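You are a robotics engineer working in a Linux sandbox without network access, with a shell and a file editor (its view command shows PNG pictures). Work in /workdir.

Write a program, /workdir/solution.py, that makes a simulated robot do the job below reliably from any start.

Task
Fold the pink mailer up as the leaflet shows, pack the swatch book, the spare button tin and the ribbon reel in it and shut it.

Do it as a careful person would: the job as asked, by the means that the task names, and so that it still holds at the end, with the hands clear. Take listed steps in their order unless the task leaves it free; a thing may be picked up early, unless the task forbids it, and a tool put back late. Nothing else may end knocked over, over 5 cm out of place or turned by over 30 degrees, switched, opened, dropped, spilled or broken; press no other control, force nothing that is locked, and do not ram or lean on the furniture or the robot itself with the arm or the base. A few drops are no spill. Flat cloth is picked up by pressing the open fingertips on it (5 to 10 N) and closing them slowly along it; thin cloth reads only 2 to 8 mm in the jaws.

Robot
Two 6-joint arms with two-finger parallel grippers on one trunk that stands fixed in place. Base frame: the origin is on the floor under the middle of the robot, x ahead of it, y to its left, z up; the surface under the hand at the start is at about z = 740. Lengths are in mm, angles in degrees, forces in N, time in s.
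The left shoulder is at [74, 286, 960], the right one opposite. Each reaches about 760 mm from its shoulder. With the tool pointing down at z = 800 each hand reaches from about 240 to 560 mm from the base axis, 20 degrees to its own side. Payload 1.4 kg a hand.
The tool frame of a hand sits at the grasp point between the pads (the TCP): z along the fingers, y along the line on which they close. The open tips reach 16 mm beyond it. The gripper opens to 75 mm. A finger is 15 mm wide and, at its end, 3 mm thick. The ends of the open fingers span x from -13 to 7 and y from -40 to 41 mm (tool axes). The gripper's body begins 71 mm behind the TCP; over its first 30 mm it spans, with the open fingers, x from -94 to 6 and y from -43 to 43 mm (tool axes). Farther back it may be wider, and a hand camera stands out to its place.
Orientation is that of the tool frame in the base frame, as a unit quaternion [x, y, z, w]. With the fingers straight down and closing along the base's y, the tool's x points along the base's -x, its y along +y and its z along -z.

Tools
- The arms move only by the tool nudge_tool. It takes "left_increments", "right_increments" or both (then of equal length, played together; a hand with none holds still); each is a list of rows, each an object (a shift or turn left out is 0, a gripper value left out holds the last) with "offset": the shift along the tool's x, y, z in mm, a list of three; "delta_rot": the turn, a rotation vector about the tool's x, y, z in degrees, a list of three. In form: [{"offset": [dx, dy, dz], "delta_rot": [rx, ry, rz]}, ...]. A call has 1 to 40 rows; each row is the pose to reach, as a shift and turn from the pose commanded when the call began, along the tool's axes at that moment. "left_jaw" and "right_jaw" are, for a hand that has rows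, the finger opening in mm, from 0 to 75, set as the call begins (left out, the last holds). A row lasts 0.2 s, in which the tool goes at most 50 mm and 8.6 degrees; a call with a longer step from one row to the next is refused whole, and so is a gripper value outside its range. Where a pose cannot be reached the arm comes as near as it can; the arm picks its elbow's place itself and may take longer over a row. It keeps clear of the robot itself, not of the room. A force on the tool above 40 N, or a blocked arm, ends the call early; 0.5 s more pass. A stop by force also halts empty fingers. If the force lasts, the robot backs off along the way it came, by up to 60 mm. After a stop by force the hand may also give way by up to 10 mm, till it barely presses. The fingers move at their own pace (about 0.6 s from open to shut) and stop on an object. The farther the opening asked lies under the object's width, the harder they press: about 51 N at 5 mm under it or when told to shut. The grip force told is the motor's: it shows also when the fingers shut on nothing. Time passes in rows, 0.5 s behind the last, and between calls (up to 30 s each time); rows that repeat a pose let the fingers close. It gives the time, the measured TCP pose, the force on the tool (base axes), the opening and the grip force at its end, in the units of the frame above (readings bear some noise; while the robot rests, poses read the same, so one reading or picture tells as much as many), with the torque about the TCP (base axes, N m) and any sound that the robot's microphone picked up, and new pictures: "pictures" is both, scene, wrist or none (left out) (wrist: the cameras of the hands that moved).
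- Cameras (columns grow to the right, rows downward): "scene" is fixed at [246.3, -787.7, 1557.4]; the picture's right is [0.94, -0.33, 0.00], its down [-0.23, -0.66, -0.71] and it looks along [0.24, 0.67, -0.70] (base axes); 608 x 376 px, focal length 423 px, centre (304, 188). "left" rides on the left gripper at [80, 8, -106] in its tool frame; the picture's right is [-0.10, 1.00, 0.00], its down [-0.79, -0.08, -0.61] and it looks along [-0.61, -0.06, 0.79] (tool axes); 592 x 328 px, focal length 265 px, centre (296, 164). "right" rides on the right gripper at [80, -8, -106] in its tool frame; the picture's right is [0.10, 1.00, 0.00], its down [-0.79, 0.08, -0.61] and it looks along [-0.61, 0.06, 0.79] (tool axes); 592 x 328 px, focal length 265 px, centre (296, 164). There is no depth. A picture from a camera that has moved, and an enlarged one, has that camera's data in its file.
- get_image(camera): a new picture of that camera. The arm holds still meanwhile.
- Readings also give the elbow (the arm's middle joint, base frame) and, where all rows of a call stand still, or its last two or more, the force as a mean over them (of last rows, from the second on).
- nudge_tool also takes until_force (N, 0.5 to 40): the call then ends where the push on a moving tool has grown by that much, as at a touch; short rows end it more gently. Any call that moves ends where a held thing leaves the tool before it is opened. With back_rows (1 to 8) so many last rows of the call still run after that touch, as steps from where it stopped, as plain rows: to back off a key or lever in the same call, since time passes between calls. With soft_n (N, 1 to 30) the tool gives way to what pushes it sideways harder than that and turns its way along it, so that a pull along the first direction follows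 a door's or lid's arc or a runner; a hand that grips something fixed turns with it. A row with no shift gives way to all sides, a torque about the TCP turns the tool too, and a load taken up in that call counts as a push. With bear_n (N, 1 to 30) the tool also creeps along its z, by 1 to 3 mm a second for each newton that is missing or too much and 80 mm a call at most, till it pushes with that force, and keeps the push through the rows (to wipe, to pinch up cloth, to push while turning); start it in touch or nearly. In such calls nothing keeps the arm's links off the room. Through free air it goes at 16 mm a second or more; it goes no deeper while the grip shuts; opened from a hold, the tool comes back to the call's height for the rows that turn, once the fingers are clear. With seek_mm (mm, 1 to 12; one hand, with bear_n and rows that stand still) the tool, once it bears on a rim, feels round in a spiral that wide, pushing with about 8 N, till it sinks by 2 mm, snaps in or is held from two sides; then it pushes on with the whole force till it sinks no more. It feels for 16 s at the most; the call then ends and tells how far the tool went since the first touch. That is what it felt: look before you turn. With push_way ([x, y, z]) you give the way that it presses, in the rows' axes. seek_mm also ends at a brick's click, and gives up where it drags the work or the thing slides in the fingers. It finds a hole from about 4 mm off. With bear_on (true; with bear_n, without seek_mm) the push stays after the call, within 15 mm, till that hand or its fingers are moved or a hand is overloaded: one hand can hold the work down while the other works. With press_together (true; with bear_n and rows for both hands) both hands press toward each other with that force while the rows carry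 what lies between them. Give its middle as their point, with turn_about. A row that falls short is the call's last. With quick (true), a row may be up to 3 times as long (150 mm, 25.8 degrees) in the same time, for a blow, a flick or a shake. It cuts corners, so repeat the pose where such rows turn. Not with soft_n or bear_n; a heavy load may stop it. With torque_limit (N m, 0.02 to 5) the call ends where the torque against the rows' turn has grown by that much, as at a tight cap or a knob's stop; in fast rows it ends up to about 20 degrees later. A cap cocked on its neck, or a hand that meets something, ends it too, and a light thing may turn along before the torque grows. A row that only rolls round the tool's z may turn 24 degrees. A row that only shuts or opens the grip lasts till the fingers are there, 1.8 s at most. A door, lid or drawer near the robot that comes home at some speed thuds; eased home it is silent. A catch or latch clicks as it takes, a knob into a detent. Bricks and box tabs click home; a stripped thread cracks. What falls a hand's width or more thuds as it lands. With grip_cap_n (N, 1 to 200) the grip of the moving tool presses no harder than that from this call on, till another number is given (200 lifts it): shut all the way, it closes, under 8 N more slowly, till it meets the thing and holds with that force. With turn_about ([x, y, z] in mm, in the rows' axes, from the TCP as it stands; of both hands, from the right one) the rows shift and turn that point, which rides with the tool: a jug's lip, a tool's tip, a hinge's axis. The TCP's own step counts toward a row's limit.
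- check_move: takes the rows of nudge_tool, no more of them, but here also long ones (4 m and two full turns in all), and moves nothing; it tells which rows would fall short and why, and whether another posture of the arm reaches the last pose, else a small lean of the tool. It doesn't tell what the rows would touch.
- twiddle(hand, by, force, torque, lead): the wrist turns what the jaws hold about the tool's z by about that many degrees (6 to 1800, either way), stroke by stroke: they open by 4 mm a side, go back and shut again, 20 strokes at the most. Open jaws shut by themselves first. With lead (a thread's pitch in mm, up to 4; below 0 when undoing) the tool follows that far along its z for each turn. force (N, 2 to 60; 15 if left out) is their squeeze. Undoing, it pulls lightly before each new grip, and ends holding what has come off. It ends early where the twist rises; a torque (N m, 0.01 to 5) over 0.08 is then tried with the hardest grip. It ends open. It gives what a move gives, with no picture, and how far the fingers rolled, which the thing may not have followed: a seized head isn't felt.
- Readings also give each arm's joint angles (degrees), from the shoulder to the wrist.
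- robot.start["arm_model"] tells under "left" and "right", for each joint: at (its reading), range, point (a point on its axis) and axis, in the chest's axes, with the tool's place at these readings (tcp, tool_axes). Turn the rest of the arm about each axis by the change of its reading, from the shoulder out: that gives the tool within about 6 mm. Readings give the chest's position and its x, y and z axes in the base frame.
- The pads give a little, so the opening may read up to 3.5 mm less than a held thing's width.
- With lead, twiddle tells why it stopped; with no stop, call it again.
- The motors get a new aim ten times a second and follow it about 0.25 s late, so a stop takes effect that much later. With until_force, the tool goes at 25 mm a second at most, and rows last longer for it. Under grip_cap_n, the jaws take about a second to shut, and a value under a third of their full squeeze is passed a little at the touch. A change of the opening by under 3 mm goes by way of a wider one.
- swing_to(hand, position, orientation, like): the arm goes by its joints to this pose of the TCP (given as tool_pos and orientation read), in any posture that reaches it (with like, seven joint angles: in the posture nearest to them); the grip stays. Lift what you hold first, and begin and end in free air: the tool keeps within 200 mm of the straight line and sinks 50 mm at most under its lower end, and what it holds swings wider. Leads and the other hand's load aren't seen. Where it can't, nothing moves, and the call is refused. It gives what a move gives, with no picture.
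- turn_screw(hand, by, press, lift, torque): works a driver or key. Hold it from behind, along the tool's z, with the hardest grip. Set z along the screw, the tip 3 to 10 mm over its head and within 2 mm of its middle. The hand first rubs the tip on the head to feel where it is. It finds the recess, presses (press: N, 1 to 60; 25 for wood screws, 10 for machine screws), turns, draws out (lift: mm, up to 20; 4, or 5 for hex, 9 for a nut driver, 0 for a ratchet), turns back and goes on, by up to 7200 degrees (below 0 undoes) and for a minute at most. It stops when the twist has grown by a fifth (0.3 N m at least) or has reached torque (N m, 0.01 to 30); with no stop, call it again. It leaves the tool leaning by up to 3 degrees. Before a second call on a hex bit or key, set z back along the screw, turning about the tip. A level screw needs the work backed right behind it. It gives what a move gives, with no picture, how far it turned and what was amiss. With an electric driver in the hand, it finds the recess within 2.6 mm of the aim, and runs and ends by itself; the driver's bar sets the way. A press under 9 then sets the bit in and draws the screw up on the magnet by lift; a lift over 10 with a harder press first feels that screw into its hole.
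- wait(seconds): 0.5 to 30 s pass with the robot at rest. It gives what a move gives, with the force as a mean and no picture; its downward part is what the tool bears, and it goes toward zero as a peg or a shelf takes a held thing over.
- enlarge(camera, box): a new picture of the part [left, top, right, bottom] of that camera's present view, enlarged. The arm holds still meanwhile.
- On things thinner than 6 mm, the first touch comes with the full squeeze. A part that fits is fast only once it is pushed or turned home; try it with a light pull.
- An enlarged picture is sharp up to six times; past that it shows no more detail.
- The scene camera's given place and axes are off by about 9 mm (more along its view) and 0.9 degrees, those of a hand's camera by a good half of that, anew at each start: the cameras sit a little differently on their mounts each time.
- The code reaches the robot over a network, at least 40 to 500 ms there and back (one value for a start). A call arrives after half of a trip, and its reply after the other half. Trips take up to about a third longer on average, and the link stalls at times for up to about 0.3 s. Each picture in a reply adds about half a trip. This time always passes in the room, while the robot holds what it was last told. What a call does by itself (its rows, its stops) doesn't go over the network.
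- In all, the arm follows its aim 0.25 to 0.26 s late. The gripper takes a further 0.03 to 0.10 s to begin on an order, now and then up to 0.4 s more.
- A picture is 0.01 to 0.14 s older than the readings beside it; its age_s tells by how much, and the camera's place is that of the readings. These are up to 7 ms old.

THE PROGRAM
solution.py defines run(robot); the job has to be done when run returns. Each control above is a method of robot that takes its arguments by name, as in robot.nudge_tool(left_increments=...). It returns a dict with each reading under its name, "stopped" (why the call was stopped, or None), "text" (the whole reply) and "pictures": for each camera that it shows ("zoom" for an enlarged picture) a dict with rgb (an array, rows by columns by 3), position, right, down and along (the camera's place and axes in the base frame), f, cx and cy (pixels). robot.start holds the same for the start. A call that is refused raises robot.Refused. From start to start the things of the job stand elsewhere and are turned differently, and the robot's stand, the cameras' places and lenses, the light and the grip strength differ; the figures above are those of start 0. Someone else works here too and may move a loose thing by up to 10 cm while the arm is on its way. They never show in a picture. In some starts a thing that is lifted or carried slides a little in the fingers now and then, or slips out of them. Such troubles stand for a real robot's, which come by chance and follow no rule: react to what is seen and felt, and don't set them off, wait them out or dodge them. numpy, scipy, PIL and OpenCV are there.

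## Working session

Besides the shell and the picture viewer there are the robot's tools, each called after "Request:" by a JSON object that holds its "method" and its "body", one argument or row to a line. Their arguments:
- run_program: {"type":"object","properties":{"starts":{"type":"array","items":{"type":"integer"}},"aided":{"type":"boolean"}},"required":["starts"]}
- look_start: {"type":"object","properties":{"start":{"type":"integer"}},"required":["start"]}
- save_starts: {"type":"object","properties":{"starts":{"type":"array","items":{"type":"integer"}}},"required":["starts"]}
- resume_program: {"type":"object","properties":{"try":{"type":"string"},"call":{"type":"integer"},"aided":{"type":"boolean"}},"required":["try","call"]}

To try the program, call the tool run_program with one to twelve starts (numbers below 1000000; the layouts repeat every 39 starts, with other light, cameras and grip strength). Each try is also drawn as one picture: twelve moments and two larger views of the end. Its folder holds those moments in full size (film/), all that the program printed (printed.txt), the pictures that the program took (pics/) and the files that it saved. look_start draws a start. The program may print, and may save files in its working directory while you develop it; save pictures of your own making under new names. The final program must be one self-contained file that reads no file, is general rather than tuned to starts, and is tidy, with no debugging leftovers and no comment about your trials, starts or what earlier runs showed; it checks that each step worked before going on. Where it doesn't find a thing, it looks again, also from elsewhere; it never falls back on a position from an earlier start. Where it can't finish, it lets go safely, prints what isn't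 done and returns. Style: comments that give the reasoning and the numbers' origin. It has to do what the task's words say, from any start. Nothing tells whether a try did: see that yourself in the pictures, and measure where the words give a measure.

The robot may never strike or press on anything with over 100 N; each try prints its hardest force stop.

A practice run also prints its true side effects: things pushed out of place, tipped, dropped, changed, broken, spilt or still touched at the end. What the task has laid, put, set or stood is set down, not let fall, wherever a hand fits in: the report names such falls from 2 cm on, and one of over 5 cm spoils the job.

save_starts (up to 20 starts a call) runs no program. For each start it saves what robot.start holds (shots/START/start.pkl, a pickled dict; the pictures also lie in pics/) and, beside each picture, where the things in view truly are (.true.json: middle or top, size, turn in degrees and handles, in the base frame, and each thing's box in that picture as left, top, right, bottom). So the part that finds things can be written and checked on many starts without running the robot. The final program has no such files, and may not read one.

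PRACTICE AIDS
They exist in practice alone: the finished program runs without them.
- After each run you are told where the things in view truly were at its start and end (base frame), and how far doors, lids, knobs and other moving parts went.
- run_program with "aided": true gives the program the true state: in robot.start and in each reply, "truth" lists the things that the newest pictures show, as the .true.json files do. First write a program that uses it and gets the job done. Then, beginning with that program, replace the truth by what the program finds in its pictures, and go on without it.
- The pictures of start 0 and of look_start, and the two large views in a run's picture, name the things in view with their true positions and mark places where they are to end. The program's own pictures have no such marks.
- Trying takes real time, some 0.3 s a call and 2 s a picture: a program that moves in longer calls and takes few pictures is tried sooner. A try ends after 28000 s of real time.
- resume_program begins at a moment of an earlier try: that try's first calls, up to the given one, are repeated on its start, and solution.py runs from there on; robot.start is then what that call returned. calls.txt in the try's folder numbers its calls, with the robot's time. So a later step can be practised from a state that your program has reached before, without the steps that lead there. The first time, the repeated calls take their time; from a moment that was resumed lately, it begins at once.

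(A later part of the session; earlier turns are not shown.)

```bash
cd /workdir; ls; wc -l src/* dev/*.py; cat solution.py
```

```text
dev
pics
runs
shots
solution.py
src
start0
   75 src/a_geom.py
  167 src/b_arm.py
   99 src/c_motion.py
   62 src/d_blank.py
  112 src/f_ops.py
   73 src/g_items.py
    2 dev/build.py
   16 dev/cal1.py
   36 dev/cal2.py
  588 dev/core.py
   43 dev/dry.py
   11 dev/err.py
   59 dev/exp.py
   45 dev/expcal.py
   13 dev/fric.py
   21 dev/geom.py
    7 dev/gn.py
   19 dev/harness.py
   10 dev/layouts.py
   94 dev/lib0.py
   69 dev/model0.py
   18 dev/mont.py
   15 dev/over.py
   55 dev/plan.py
   16 dev/rect.py
   12 dev/rect2.py
   17 dev/sheet.py
   30 dev/show.py
    2 dev/t1.py
   27 dev/tipfit.py
   16 dev/tips.py
   22 dev/tmpl.py
   10 dev/truebox.py
   88 dev/viz.py
 1949 total
import sys
sys.path.insert(0,'/workdir/dev')
from exp import *
def go(B):
    L,R=B.left,B.right
    B.see((0,60,0),600);B.trueM();B.true_things()
    B.set_aside(B.things[2],360,-420);B.set_aside(B.things[1],290,-400);B.set_aside(B.things[0],260,500)
    B.park(L);B.park(R)
    B.ckpt('A')
    B.raise_back();B.crease_back();B.ckpt('back')
run=main(go,(15,'cal'))
```

```bash
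cd /workdir; cat src/a_geom.py src/b_arm.py src/c_motion.py
```

```text
import math

import cv2
import numpy as np
from scipy.spatial.transform import Rotation

# ---------------------------------------------------------------- geometry helpers

EX, EY, EZ = np.eye(3)


def rot(vector):
    """Rotation matrix of a rotation vector in degrees."""
    return cv2.Rodrigues(np.radians(np.asarray(vector, float)))[0]


def rotvec(matrix):
    return np.degrees(Rotation.from_matrix(matrix[:3, :3]).as_rotvec())


def pose(matrix=None, origin=(0, 0, 0)):
    out = np.eye(4)
    if matrix is not None:
        out[:3, :3] = matrix
    out[:3, 3] = origin
    return out


def inverse(frame):
    return pose(frame[:3, :3].T, -frame[:3, :3].T @ frame[:3, 3])


def apply(frame, points):
    return np.asarray(points, float) @ frame[:3, :3].T + frame[:3, 3]


def shifted(frame, shift):
    return pose(frame[:3, :3], frame[:3, 3] + shift)


def turn_about(point, vector):
    matrix = rot(vector)
    return pose(matrix, point - matrix @ point)


def unit(vector):
    vector = np.asarray(vector, float)
    return vector / np.linalg.norm(vector, axis=-1, keepdims=True)


def wrap(angle):
    return (angle + 180) % 360 - 180


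def sind(angle):
    return math.sin(math.radians(angle))


def cosd(angle):
    return math.cos(math.radians(angle))


def between(first, second, share):
    step = rotvec(first[:3, :3].T @ second[:3, :3])
    return pose(first[:3, :3] @ rot(share * step), first[:3, 3] + share * (second[:3, 3] - first[:3, 3]))


def distance(first, second):
    """How far two poses lie apart: (mm, degrees)."""
    return (np.linalg.norm(first[:3, 3] - second[:3, 3]),
            np.linalg.norm(rotvec(first[:3, :3].T @ second[:3, :3])))


class Trouble(Exception):
    """A step did not work and cannot be mended."""


# ---------------------------------------------------------------- arm model

# Link lengths and joint ranges are those of robot.start["arm_model"].
SIDES = {"left": 1, "right": -1}
JOINT_RANGE = np.array([[-148, 173], [-88, 118], [22, 175], [-88, 88], [2, 178], [-118, 118.]])
UPPER_ARM, FOREARM, FOREARM_RISE, WRIST, HAND, HAND_OFFSET = 264, 245, 60, 74, 166.3, 44
TOOL_AT_ZERO = np.array([[0, 0, 1.], [0, 1, 0], [-1, 0, 0]])
DOWN = np.diag([-1., 1, -1])
TIP = 16                                    # the fingertips reach this far beyond the TCP
# Degrees by which friction keeps each joint behind its aim, and the joints' stiffness in N mm a degree.
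FRICTION_LAG = np.array([0.25, 0.6, 0.55, 0.35, 0.42, 0.42])
STIFFNESS = np.radians([80e3, 80e3, 80e3, 10e3, 10e3, 10e3])
# One sigma of what is unknown of an arm: joint zeros (deg), camera mount (deg, mm), sag (deg a N m),
# play under gravity (deg), link lengths (mm), stand (deg, mm), play behind the last motion (deg).
ARM_SIGMA = np.r_[0.7, 0.8, 1.2, 4, 2, 4, [0.5] * 3, [3.5] * 3, 0.07, 0.2, 0.5, 0.8, 0.06, 0.1, 0.15, 0.15,
                  [2] * 3, 0.4, 0.6, 0.2, 12, 6, 3, [0.06] * 6]
PLAY = np.array([0.15, 0.05, 0.02, 0.05, 0.1, 0.1])
# The stand that carries the arms, with the margin that the robot keeps from it (found with check_move).
STAND_X, STAND_Z = 160, 860
# Balls (tool x, y, z, radius) that cover the camera, the gripper's body and the wrist.
HAND_BALLS = np.array([[87, 0, -115, 24], [-75, 30, -80, 20], [-75, -30, -80, 20], [-15, 30, -80, 20],
                       [-15, -30, -80, 20], [-44, 0, -115, 38], [-44, 0, -166, 48]])


def chain(side, q, stretch=(0, 0, 0)):
    """Tool pose, and a point on and the direction of each joint's axis."""
    foot = np.array([60, 300. * side, 960])
    turned = rot([0, 0, -side * q[0]])
    shoulder = foot + 20 * turned[:, 0]
    across = turned[:, 1]
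    elbow = shoulder + turned @ rot([0, q[1], 0]) @ [0, 0, UPPER_ARM + stretch[0]]
    wrist = elbow + turned @ rot([0, q[1] + q[2] - 90, 0]) @ [FOREARM + stretch[1], 0, FOREARM_RISE]
    pitched = turned @ rot([0, q[1] + q[2] + q[3] - 90, 0])
    knuckle = wrist + (WRIST + stretch[2]) * pitched[:, 0]
    hand = pitched @ rot([0, 0, side * (q[4] - 90)]) @ rot([-side * q[5], 0, 0])
    tool = pose(hand @ TOOL_AT_ZERO, knuckle + hand @ [HAND, 0, -HAND_OFFSET])
    return (tool, np.array([foot, shoulder, elbow, wrist, knuckle, knuckle]),
            np.array([-side * EZ, across, across, across, side * pitched[:, 2], -side * hand[:, 0]]))


def joints_for(side, tool):
    """Joint angles for a tool pose (elbow up), and the room left to the nearest limit (below 0: out of reach)."""
    knuckle = tool[:3, 3] - HAND * tool[:3, 2] - HAND_OFFSET * tool[:3, 0] - [60, 300 * side, 960]
    azimuth = math.atan2(knuckle[1], knuckle[0])
    hand = rot([0, 0, -math.degrees(azimuth)]) @ tool[:3, :3] @ TOOL_AT_ZERO.T
    yaw = math.asin(max(-1, min(1, hand[1, 0])))
    pitch = (math.atan2(-hand[2, 0], hand[0, 0]) + math.pi / 2) % (2 * math.pi) - math.pi / 2
    roll = math.atan2(-hand[1, 2], hand[1, 1])
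    out = math.hypot(knuckle[0], knuckle[1]) - 20 - WRIST * math.cos(pitch)
    up = knuckle[2] + WRIST * math.sin(pitch)
    reach, lower = math.hypot(out, up), math.hypot(FOREARM, FOREARM_RISE)
    bend = math.acos(max(-1, min(1, (reach ** 2 - UPPER_ARM ** 2 - lower ** 2) / (2 * UPPER_ARM * lower))))
    shoulder = math.atan2(out, up) - math.atan2(lower * math.sin(bend), UPPER_ARM + lower * math.cos(bend))
    elbow = bend + math.atan2(FOREARM_RISE, FOREARM)
    q = np.degrees([-side * azimuth, shoulder, elbow, pitch - shoulder - elbow + math.pi / 2,
                    math.pi / 2 + side * yaw, -side * roll])
    room = min((q - JOINT_RANGE[:, 0]).min(), (JOINT_RANGE[:, 1] - q).min())
    return q, room - max(0, reach - UPPER_ARM - lower)


def gravity_torque(side, q):
    """Rough torque of the links' weight on each joint in N m; only its course with the posture matters."""
    tool, at, axes = chain(side, q)
    centres = np.array([(at[1] + at[2]) / 2, (at[2] + at[3]) / 2, (at[3] + at[4]) / 2,
                        at[4] + 20 * tool[:3, 2], at[4] + 80 * tool[:3, 2]])
    weights = 9.81e-3 * np.array([1.5, 1.0, 0.45, 0.4, 0.7])
    levers = np.array([weights[j - 1:] @ (centres[j - 1:] - at[j]) for j in range(1, 5)])
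    return axes[1:5, 1] * levers[:, 0] - axes[1:5, 0] * levers[:, 1]


def true_pose(side, q, errors, way=0, load=None):
    """Where the tool really is at the motor angles q, if the arm has these errors (see ARM_SIGMA)."""
    load = gravity_torque(side, q) if load is None else load
    real = q + errors[:6] + (errors[29:35] - PLAY) * way
    real[1:5] += errors[12:16] * load + errors[16:20] * np.tanh(load / 0.15)
    stand = shifted(turn_about(np.array([60, 300. * side, 960]), errors[23:26]), errors[26:29])
    return stand @ chain(side, real, errors[20:23])[0]


def camera_mount(side, errors):
    """The hand camera (x right, y down, z along) in the tool frame: the stated mount plus its error."""
    along = unit([-0.609, -0.060 * side, 0.791])
    right = unit([-0.098 * side, 0.995, 0])
    stated = pose(np.c_[right, np.cross(along, right), along], [79.6, 7.8 * side, -106])
    return stated @ pose(rot(errors[6:9]), errors[9:12])


def hand_pose(tip, yaw=0, lean=(0, 0), finger=(0, 0)):
    """Tool pose that has the point `finger` (tool x, y) of the fingers' end at `tip`.

    At yaw 0 the camera is on the -x side; lean is the way (x, y) and the angle by which the wrist leans over.
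    """
    axes = rot([-lean[1], lean[0], 0]) @ rot([0, 0, yaw]) @ DOWN
    return pose(axes, np.asarray(tip, float) - axes @ [finger[0], finger[1], TIP])


class Arm:
    """One arm: what it was told, what it reads, and the errors that turn readings into true poses."""

    def __init__(self, name, reading):
        self.name, self.side = name, SIDES[name]
        self.errors = np.zeros(len(ARM_SIGMA))
        self.read(reading)
        self.aim = self.q.copy()            # the joint angles of the commanded pose
        self.goal = self.q.copy()           # the same without the lead that makes up for friction
        self.way = np.zeros(6)              # the way each joint went last
        self.push = np.zeros(3)             # the force with which the fingertips are meant to push
        self.jaw = self.opening

    def read(self, reading):
        stated = pose(Rotation.from_quat(reading[self.name + "_orientation"]).as_matrix(),
                      reading[self.name + "_tool_pos"])
        self.q = joints_for(self.side, stated)[0]
        self.opening = reading[self.name + "_opening"]

    def pose_at(self, q):
        return true_pose(self.side, q, self.errors)

    @property
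    def pose(self):
        return true_pose(self.side, self.q, self.errors, self.way)

    @property
    def tip(self):
        return apply(self.pose, [0, 0, TIP])

    @property
    def target(self):
        return self.pose_at(self.goal - self.give(self.goal - self.give(self.goal, self.push), self.push))

    def solve(self, tool):
        """Motor angles that truly bring the tool to this pose, and their room."""
        stated = tool
        for _ in range(3):
            stated = stated @ inverse(self.pose_at(joints_for(self.side, stated)[0])) @ tool
        return joints_for(self.side, stated)

    def room(self, tool):
        """How much room a pose leaves: degrees to the joints' ends, or half the mm to the robot's own stand."""
        q, room = self.solve(tool)
        stated, at, _ = chain(self.side, q)
        for frame in (tool, stated):
            balls = np.r_[apply(frame, HAND_BALLS[:, :3]), [at[3]]]
            gaps = np.hypot(np.maximum(balls[:, 0] - STAND_X, 0), np.maximum(balls[:, 2] - STAND_Z, 0))
            room = min(room, (gaps - np.r_[HAND_BALLS[:, 3], 45]).min() / 2)
        return room

    def give(self, q, force):
        """By how many degrees the soft joints give when the fingertips push with this force."""
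        tool, at, axes = chain(self.side, q)
        return np.cross(axes, apply(tool, [0, 0, TIP]) - at) @ force / STIFFNESS

    def force_for(self, shift):
        """The force under which the fingertips give by this shift."""
        tool, at, axes = chain(self.side, self.q)
        levers = np.cross(axes, apply(tool, [0, 0, TIP]) - at)
        return np.linalg.solve(np.radians(levers.T / STIFFNESS) @ levers, shift)

    def force(self):
        """The force with which the fingertips push, from how far the joints stand off their aim."""
        tool, at, axes = chain(self.side, self.q)
        levers = np.radians(np.cross(axes, apply(tool, [0, 0, TIP]) - at))
        scale = np.radians(1) * STIFFNESS
        return np.linalg.lstsq(levers / (scale * FRICTION_LAG)[:, None], (self.goal - self.q) / FRICTION_LAG,
                               rcond=None)[0]


# ---------------------------------------------------------------- moving

class Robot:
    """Both arms, moved along paths of true poses."""

    def __init__(self, robot):
        self.robot = robot
        self.arms = {name: Arm(name, robot.start) for name in SIDES}
        self.left, self.right = self.arms["left"], self.arms["right"]
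        self.sounds = []

    def call(self, tool, **arguments):
        reply = getattr(self.robot, tool)(**arguments)
        if "left_tool_pos" in reply:
            for arm in self.arms.values():
                arm.read(reply)
        self.sounds += [str(value) for key, value in reply.items() if "sound" in key or "hear" in key]
        return reply

    def line(self, arm, stations, step=25, turn=6, push=(0, 0, 0)):
        """Joint angles for rows along straight lines through these poses, while the push grows to `push`.

        A station is a pose, or a pose with a push of its own.
        """
        rows, last = [], arm.target
        for station in stations:
            goal, force = station if isinstance(station, tuple) else (station, np.asarray(push, float))
            far, angle = distance(last, goal)
            q = arm.solve(goal)[0]
            far += distance(chain(arm.side, q + arm.give(q, force - arm.push))[0], chain(arm.side, q)[0])[0]
            count = max(1, math.ceil(max(far / step, angle / turn) - 1e-3))
            for share in np.arange(1, count + 1) / count:
                q, room = arm.solve(between(last, goal, share))
                if room < 1:
                    raise Trouble(f"the {arm.name} hand cannot reach {np.round(goal[:3, 3])}")
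                rows.append(q + arm.give(q, arm.push + share * (force - arm.push)))
            last, arm.push = goal, force
        return rows

    def play(self, rows, jaws=None, rest=0, **options):
        """Send rows of joint angles, {arm: rows}; each joint is led by its friction lag."""
        jaws = jaws or {}
        rows = {**{arm: [arm.goal] for arm in jaws}, **rows}
        count = max(map(len, rows.values())) + rest
        for first in range(0, count, 40):
            arguments = dict(options)
            for arm, path in rows.items():
                back, steps = inverse(chain(arm.side, arm.aim)[0]), []
                for k in range(first, min(count, first + 40)):
                    q = path[min(k, len(path) - 1)]
                    arm.way = np.clip(arm.way + (q - arm.goal) / 0.15, -1, 1)
                    arm.goal, arm.aim = q, q + FRICTION_LAG * arm.way
                    step = back @ chain(arm.side, arm.aim)[0]
                    steps.append({"offset": step[:3, 3].tolist(), "delta_rot": rotvec(step).tolist()})
                arguments[arm.name + "_increments"] = steps
                if arm in jaws:
                    arm.jaw = arguments[arm.name + "_jaw"] = float(jaws[arm])
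            reply = self.call("nudge_tool", **arguments)
            if reply["stopped"] or any("hand" in key and "camera" not in key for key in reply):
                for arm in rows:
                    arm.aim, arm.goal, arm.way = arm.q.copy(), arm.q.copy(), np.zeros(6)
                raise Trouble("a move ended early: " + str(reply["stopped"] or [k for k in reply if "hand" in k]))

    def move(self, arm, *stations, step=25, turn=6, jaw=None, rest=0, push=(0, 0, 0), **options):
        self.play({arm: self.line(arm, stations, step, turn, push)}, None if jaw is None else {arm: jaw}, rest, **options)

    def grip(self, arm, jaw, **options):
        self.play({}, {arm: jaw}, rest=3, **options)

    def swing(self, arm, goal, **options):
        q, room = arm.solve(goal)
        if room < 1:
            raise Trouble(f"the {arm.name} hand cannot reach {np.round(goal[:3, 3])}")
        far = distance(arm.target, goal)
        count = int(max(np.abs(q - arm.goal).max() / 4.5, far[0] / 30, far[1] / 6)) + 1
        self.play({arm: [arm.goal + (q - arm.goal) * (k + 1) / count for k in range(count)]}, **options)

    def press_on(self, arm, goal, limit, slack=1.5, tries=3):
        """Push harder, up to `limit` N, until the soft arm has really brought the fingertips to this pose."""
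        for _ in range(tries):
            short = apply(goal, [0, 0, TIP]) - arm.tip
            if np.linalg.norm(short) < slack:
                return True
            push = arm.push + arm.force_for(short)
            self.move(arm, goal, step=5, push=push * min(1, limit / np.linalg.norm(push)))
        return np.linalg.norm(apply(goal, [0, 0, TIP]) - arm.tip) < slack

    def rise(self, arm, height):
        """Straight up, or as near to that as the arm reaches, till the fingertips are this high over the table."""
        target = arm.target
        up = max(0, TABLE + height - apply(target, [0, 0, TIP])[2])
        home = unit(([60, 300 * arm.side, 0] - target[:3, 3]) * [1, 1, 0])
        goals = [shifted(target, up * (EZ + slope * home)) for slope in (0, 0.2, 0.5, 1)]
        self.move(arm, next((goal for goal in goals if arm.room(goal) > 2), goals[-1]))

    def park(self, arm):
        self.swing(arm, hand_pose([330, 400 * arm.side, 930], -35 * arm.side))
```

```bash
cd /workdir; cat src/d_blank.py src/f_ops.py src/g_items.py
```

```text
# ---------------------------------------------------------------- the mailer

# The mailer's frame: origin in the middle of the floor's card, x to the right wall, y to the lid, z up.
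# All measures are those of the die-cut blank, in mm.
TABLE = 740
CARD = 2.8
HALF_X, HALF_Y, HEIGHT = 93.2, 56.5, 73


class Panel:
    def __init__(self, parent, pivot, axis, outline):
        self.parent = parent
        self.pivot, self.axis = np.array([*pivot, 0.]), np.array([*axis, 0.])
        self.outline = np.array(outline, float)     # counter-clockwise, as it lies in the flat blank


def make_panels():
    def mirrored(half):
        return half + [(-x, y) for x, y in half[::-1]]

    panels = {
        "floor": Panel(None, (0, 0), (0, 0), mirrored([(93.2, -56.5), (93.2, 56.5)])),
        "front": Panel("floor", (0, -56.5), (-1, 0),
                       mirrored([(0.1, -118.3), (7.8, -121.5), (11, -129.3), (90.7, -129.3), (90.7, -56.5)])),
        "back": Panel("floor", (0, 56.5), (1, 0), mirrored([(90.6, 56.5), (90.6, 129.6)])),
        "lid": Panel("back", (0, 129.6), (1, 0), mirrored([(83, 129.6), (83, 239.2)])),
        "tuck": Panel("lid", (0, 239.2), (1, 0), mirrored(
            [(77.7, 239.2), (77.7, 283.5), (76, 291.8), (71.3, 299), (64.2, 303.9), (55.8, 305.6)])),
    }
    ear = [(90, 59.8), (138.9, 59.8), (142.9, 63.8), (142.9, 111.5), (117.5, 125.7), (90, 127.4)]
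    for end, sign in (("R", 1), ("L", -1)):
        for name, parent, outline in (
                ("back ear", "back", ear),
                ("front ear", "front", [(x, -y) for x, y in ear[::-1]]),
                ("outer", "floor", [(93.2, -56.3), (98.2, -57.9), (166.4, -57.9), (166.4, 57.9), (98.2, 57.9),
                                    (93.2, 56.3)]),
                ("top", "outer " + end, [(166.4, -53.9), (173.2, -53.9), (173.2, 53.9), (166.4, 53.9)]),
                ("inner", "top " + end, [(173.2, -53.9), (245, -50.6), (245, 50.6), (173.2, 53.9)]),
                ("wing", "lid", [(82, 132.2), (92.3, 133.6), (103.4, 137.6), (115.9, 145.4), (132.5, 161.1),
                                 (146.4, 178.5), (146.4, 210), (82, 232.8)])):
            panels[f"{name} {end}"] = Panel(parent, (sign * outline[0][0], 0), (0, -sign),
                                            [(sign * x, y) for x, y in outline][::sign])
    return panels


PANELS = make_panels()
HINGES = [name for name in PANELS if name != "floor"]


def panel_frames(angles):
    """For each panel the map from its place in the flat blank to its place when folded by these angles."""
    frames = {"floor": np.eye(4)}
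    for name in HINGES:
        panel = PANELS[name]
        frames[name] = frames[panel.parent] @ turn_about(panel.pivot, panel.axis * angles.get(name, 0))
    return frames


def box_pose(x, y, yaw):
    return pose(rot([0, 0, yaw]), [x, y, TABLE + CARD / 2])


# ---------------------------------------------------------------- handling the card

FLIP_Y = np.diag([1., -1, 1, 1])
FLIP_X = np.diag([-1., 1, 1, 1])


class Place:
    """A frame in which hand poses and forces are written. It may be mirrored, for the other side or hand."""

    def __init__(self, frame):
        self.frame = frame
        self.flip = FLIP_Y if np.linalg.det(frame) < 0 else np.eye(4)

    def __call__(self, tip, yaw=0, lean=(0, 0), finger=(0, 0)):
        """As hand_pose, but at yaw 0 the camera is on the -y side."""
        return self.frame @ hand_pose(tip, yaw + 90, lean, finger) @ self.flip

    def turned(self, tip, axes, finger):
        axes = axes @ rot([0, 0, 90]) @ DOWN
        return self.frame @ pose(axes, np.asarray(tip, float) - axes @ [*finger, TIP]) @ self.flip

    def force(self, *force):
        return self.frame[:3, :3] @ np.array(force, float)

    def tip(self, arm, finger=(0, 0)):
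        return apply(inverse(self.frame) @ arm.pose @ self.flip, [*finger, TIP])


def point_on(name, angles, out, along, off):
    """A point `out` from a panel's hinge, at `along` on it, and `off` the card to the inside."""
    panel = PANELS[name]
    flat = panel.pivot + out * np.cross(EZ, panel.axis) + along * np.abs(panel.axis) + off * EZ
    return apply(panel_frames(angles)[name], flat)


def normal_of(name, angles):
    return panel_frames(angles)[name][:3, 2]


class Folder(Robot):
    def hold(self, arm, at, spot, yaw, lean, force=14):
        """Press the card to the table with the shut fingers."""
        self.move(arm, at((*spot, 10), yaw, lean), jaw=0)
        self.move(arm, at((*spot, 1.5), yaw, lean), step=7, push=(0, 0, -force))

    def scoop(self, arm, at):
        """Work the outer finger under a flat flap. `at` has its origin on the edge, x pointing away from the card."""
        def hand(x, z, axes):
            return at.turned((x, 0, z), axes, (-6.5, -35))

        upright = rot([0, 6, 0])
        self.move(arm, hand(8, 20, upright), jaw=70)
        self.move(arm, hand(6, -1, upright), step=5, push=at.force(0, 0, -1.5))
        self.move(arm, (hand(-1, -1, upright), at.force(-3, 0, -1)), (hand(-1, 18, upright), at.force(-3, 0, 0.7)),
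                  (hand(-1, 1, upright), at.force(-3, 0, 0)), step=3.5)
        corner = rot([0, 5, 0]) @ rot([-1, 0, 0]) @ rot([0, 0, 4])
        self.move(arm, hand(4, 2, upright), (hand(4, -1, corner), at.force(0, 0, -1.5)), step=5)
        self.move(arm, hand(-1, -1, corner), step=4, push=at.force(-4, 0, -1))
        spun = rot([18, 0, 0]) @ corner
        turned = rot([0, 0, -14]) @ spun
        laid = rot([0, 37, 0]) @ turned
        self.move(arm, *(hand(-1, 14, axes) for axes in (corner, spun, turned, laid)), step=4, turn=4,
                  push=at.force(-4, 0, 0.7))
        self.move(arm, hand(-17, 14, laid), step=5, push=at.force(-1, 0, 0.5))

    def edge(self, arm, x, y, facing):
        """The place for scooping at this point of the outline; the left hand works as the right one's mirror."""
        return Place(self.box @ pose(rot([0, 0, facing]), (x, y, 0)) @ (FLIP_Y if arm is self.left else np.eye(4)))

    def raise_back(self):
        at, left, right = Place(self.box), self.left, self.right
        self.swing(right, at((0, 20, 70), -90, (0, -40)))
        self.hold(right, at, (0, 20), -90, (0, -40))
        edge = self.edge(left, -20, 305.6, 90)
        self.swing(left, edge.turned((8, 0, 80), rot([0, 6, 0]), (-6.5, -35)))
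        self.scoop(left, edge)
        self.see((0, 150, 30), 300)

        def arc(angle, out=230):
            return at(point_on("back", {"back": angle}, out, -20, -1.5), -90,
                      (0, np.interp(angle, [40, 95], [45, 10])), (0, 35))

        self.move(left, *((arc(angle), 1.2 * at.force(*normal_of("back", {"back": angle})))
                          for angle in range(10, 101, 10)), step=14)
        self.see((0, 100, 100), 300)
        self.move(left, *(arc(angle) for angle in range(90, 39, -10)), arc(40, 275), step=20)
        self.see((0, 100, 100), 300)

    def crease_back(self):
        at, left, right = Place(self.box), self.left, self.right
        self.move(right, at((0, 20, 20), -90, (0, -40)), at((0, -95, 20), -90, (0, -55)))
        self.hold(right, at, (0, -95), -90, (0, -55))

        def nose(angle, out, lean, force=0):
            angles = {"back": angle}
            return (at(point_on("back", angles, out, 0, -4), -90, (0, lean)),
                    force * at.force(*normal_of("back", angles)))

        self.move(left, nose(35, 275, 55), jaw=0)
        self.move(left, nose(35, 205, 62), nose(50, 195, 62))
        self.move(left, nose(65, 170, 58, 0.3), nose(80, 140, 48, 0.7), nose(95, 110, 38, 1.5), nose(110, 80, 28, 2.5),
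                  nose(125, 62, 20, 3), nose(137, 60, 15, 3), step=12)
        self.see((0, 0, 60), 300)
        last = nose(147, 60, 15, 8)
        self.move(left, last, step=4)
        self.see((0, 0, 60), 300)
        self.press_on(left, last[0], 14)
        self.see((0, 0, 60), 300)
        self.move(left, nose(125, 62, 20), nose(100, 70, 35), nose(70, 85, 55), step=12)
        self.see((0, 0, 60), 300)


# ---------------------------------------------------------------- the three things

class Thing:
    def __init__(self, name, hand, length, width):
        self.name, self.hand, self.length, self.width = name, hand, length, width
        self.round = length == width
        self.place = None                   # its frame on the table, x along its length

    def gap(self, points):
        """How far these points lie outside its outline, seen from above."""
        local = np.abs(apply(inverse(self.place), points)[:, :2])
        if self.round:
            return np.hypot(*local.T) - self.width / 2
        return np.hypot(*np.maximum(local - [self.length / 2, self.width / 2], 0).T)


def lying(x, y, yaw=0, z=TABLE):
    return pose(rot([0, 0, yaw]), [x, y, z])


def grasp_of(yaw, lean):
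    """The hand in a thing's frame. It leans to its camera's side only, so that both fingertips stay level."""
    return hand_pose((0, 0, 3 + lean / 10), yaw, (-lean * cosd(yaw), -lean * sind(yaw)))


class Packer(Folder):
    def choose_grasp(self, arm, thing):
        others = [other for other in self.things if other is not thing and other.place is not None]
        prints = np.array([[x, y * (thing.width / 2 + 9), TIP] for x in (-20, -7, 6) for y in (-1, 1)])

        def merit(choice):
            hand = thing.place @ grasp_of(*choice)
            free = min([other.gap(apply(hand, prints)).min() for other in others] + [15])
            room = min(arm.room(hand), arm.room(shifted(hand, 35 * EZ)), 12)
            return min(free, room * 2) + 0.3 * (free + room) - choice[1] / 5

        return max(((yaw, lean) for yaw in range(0, 360, 15 if thing.round else 180) for lean in (0, 12, 24, 36)),
                   key=merit)

    def take(self, thing):
        arm = self.arms[thing.hand]
        for _ in range(6):
            self.find_thing(arm, thing)
            grasp = grasp_of(*self.choose_grasp(arm, thing))
            seen = thing.place
            self.swing(arm, shifted(seen @ grasp, 60 * EZ))
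            self.move(arm, shifted(seen @ grasp, 26 * EZ), jaw=thing.width + 18)
            if not self.see_thing(arm, thing) or distance(seen, thing.place)[0] > 8:
                self.rise(arm, 60)
                continue
            hand = thing.place @ grasp
            self.move(arm, shifted(hand, 22 * EZ), hand, step=6)
            if arm.pose[2, 3] < hand[2, 3] + 5:
                self.grip(arm, 0, grip_cap_n=25)
                if abs(arm.opening - thing.width + 1) < 4:
                    return arm, grasp
                self.move(arm, shifted(hand, 3 * EZ), jaw=75)
            self.rise(arm, 60)
        raise Trouble(f"the {thing.name} could not be picked up")

    def set_aside(self, thing, x, y):
        arm, grasp = self.take(thing)
        yaw = max(range(0, 360, 15), key=lambda yaw: min(arm.room(lying(x, y, yaw) @ grasp), 15)
                  - distance(lying(x, y, yaw), thing.place)[1] / 50)
        goal = lying(x, y, yaw)
        self.move(arm, shifted(thing.place @ grasp, 24 * EZ), step=10)
        self.move(arm, shifted(goal @ grasp, 24 * EZ))
        self.move(arm, goal @ grasp, step=7)
        self.grip(arm, thing.width + 18, grip_cap_n=200)
        self.rise(arm, 60)
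        thing.place = goal
```

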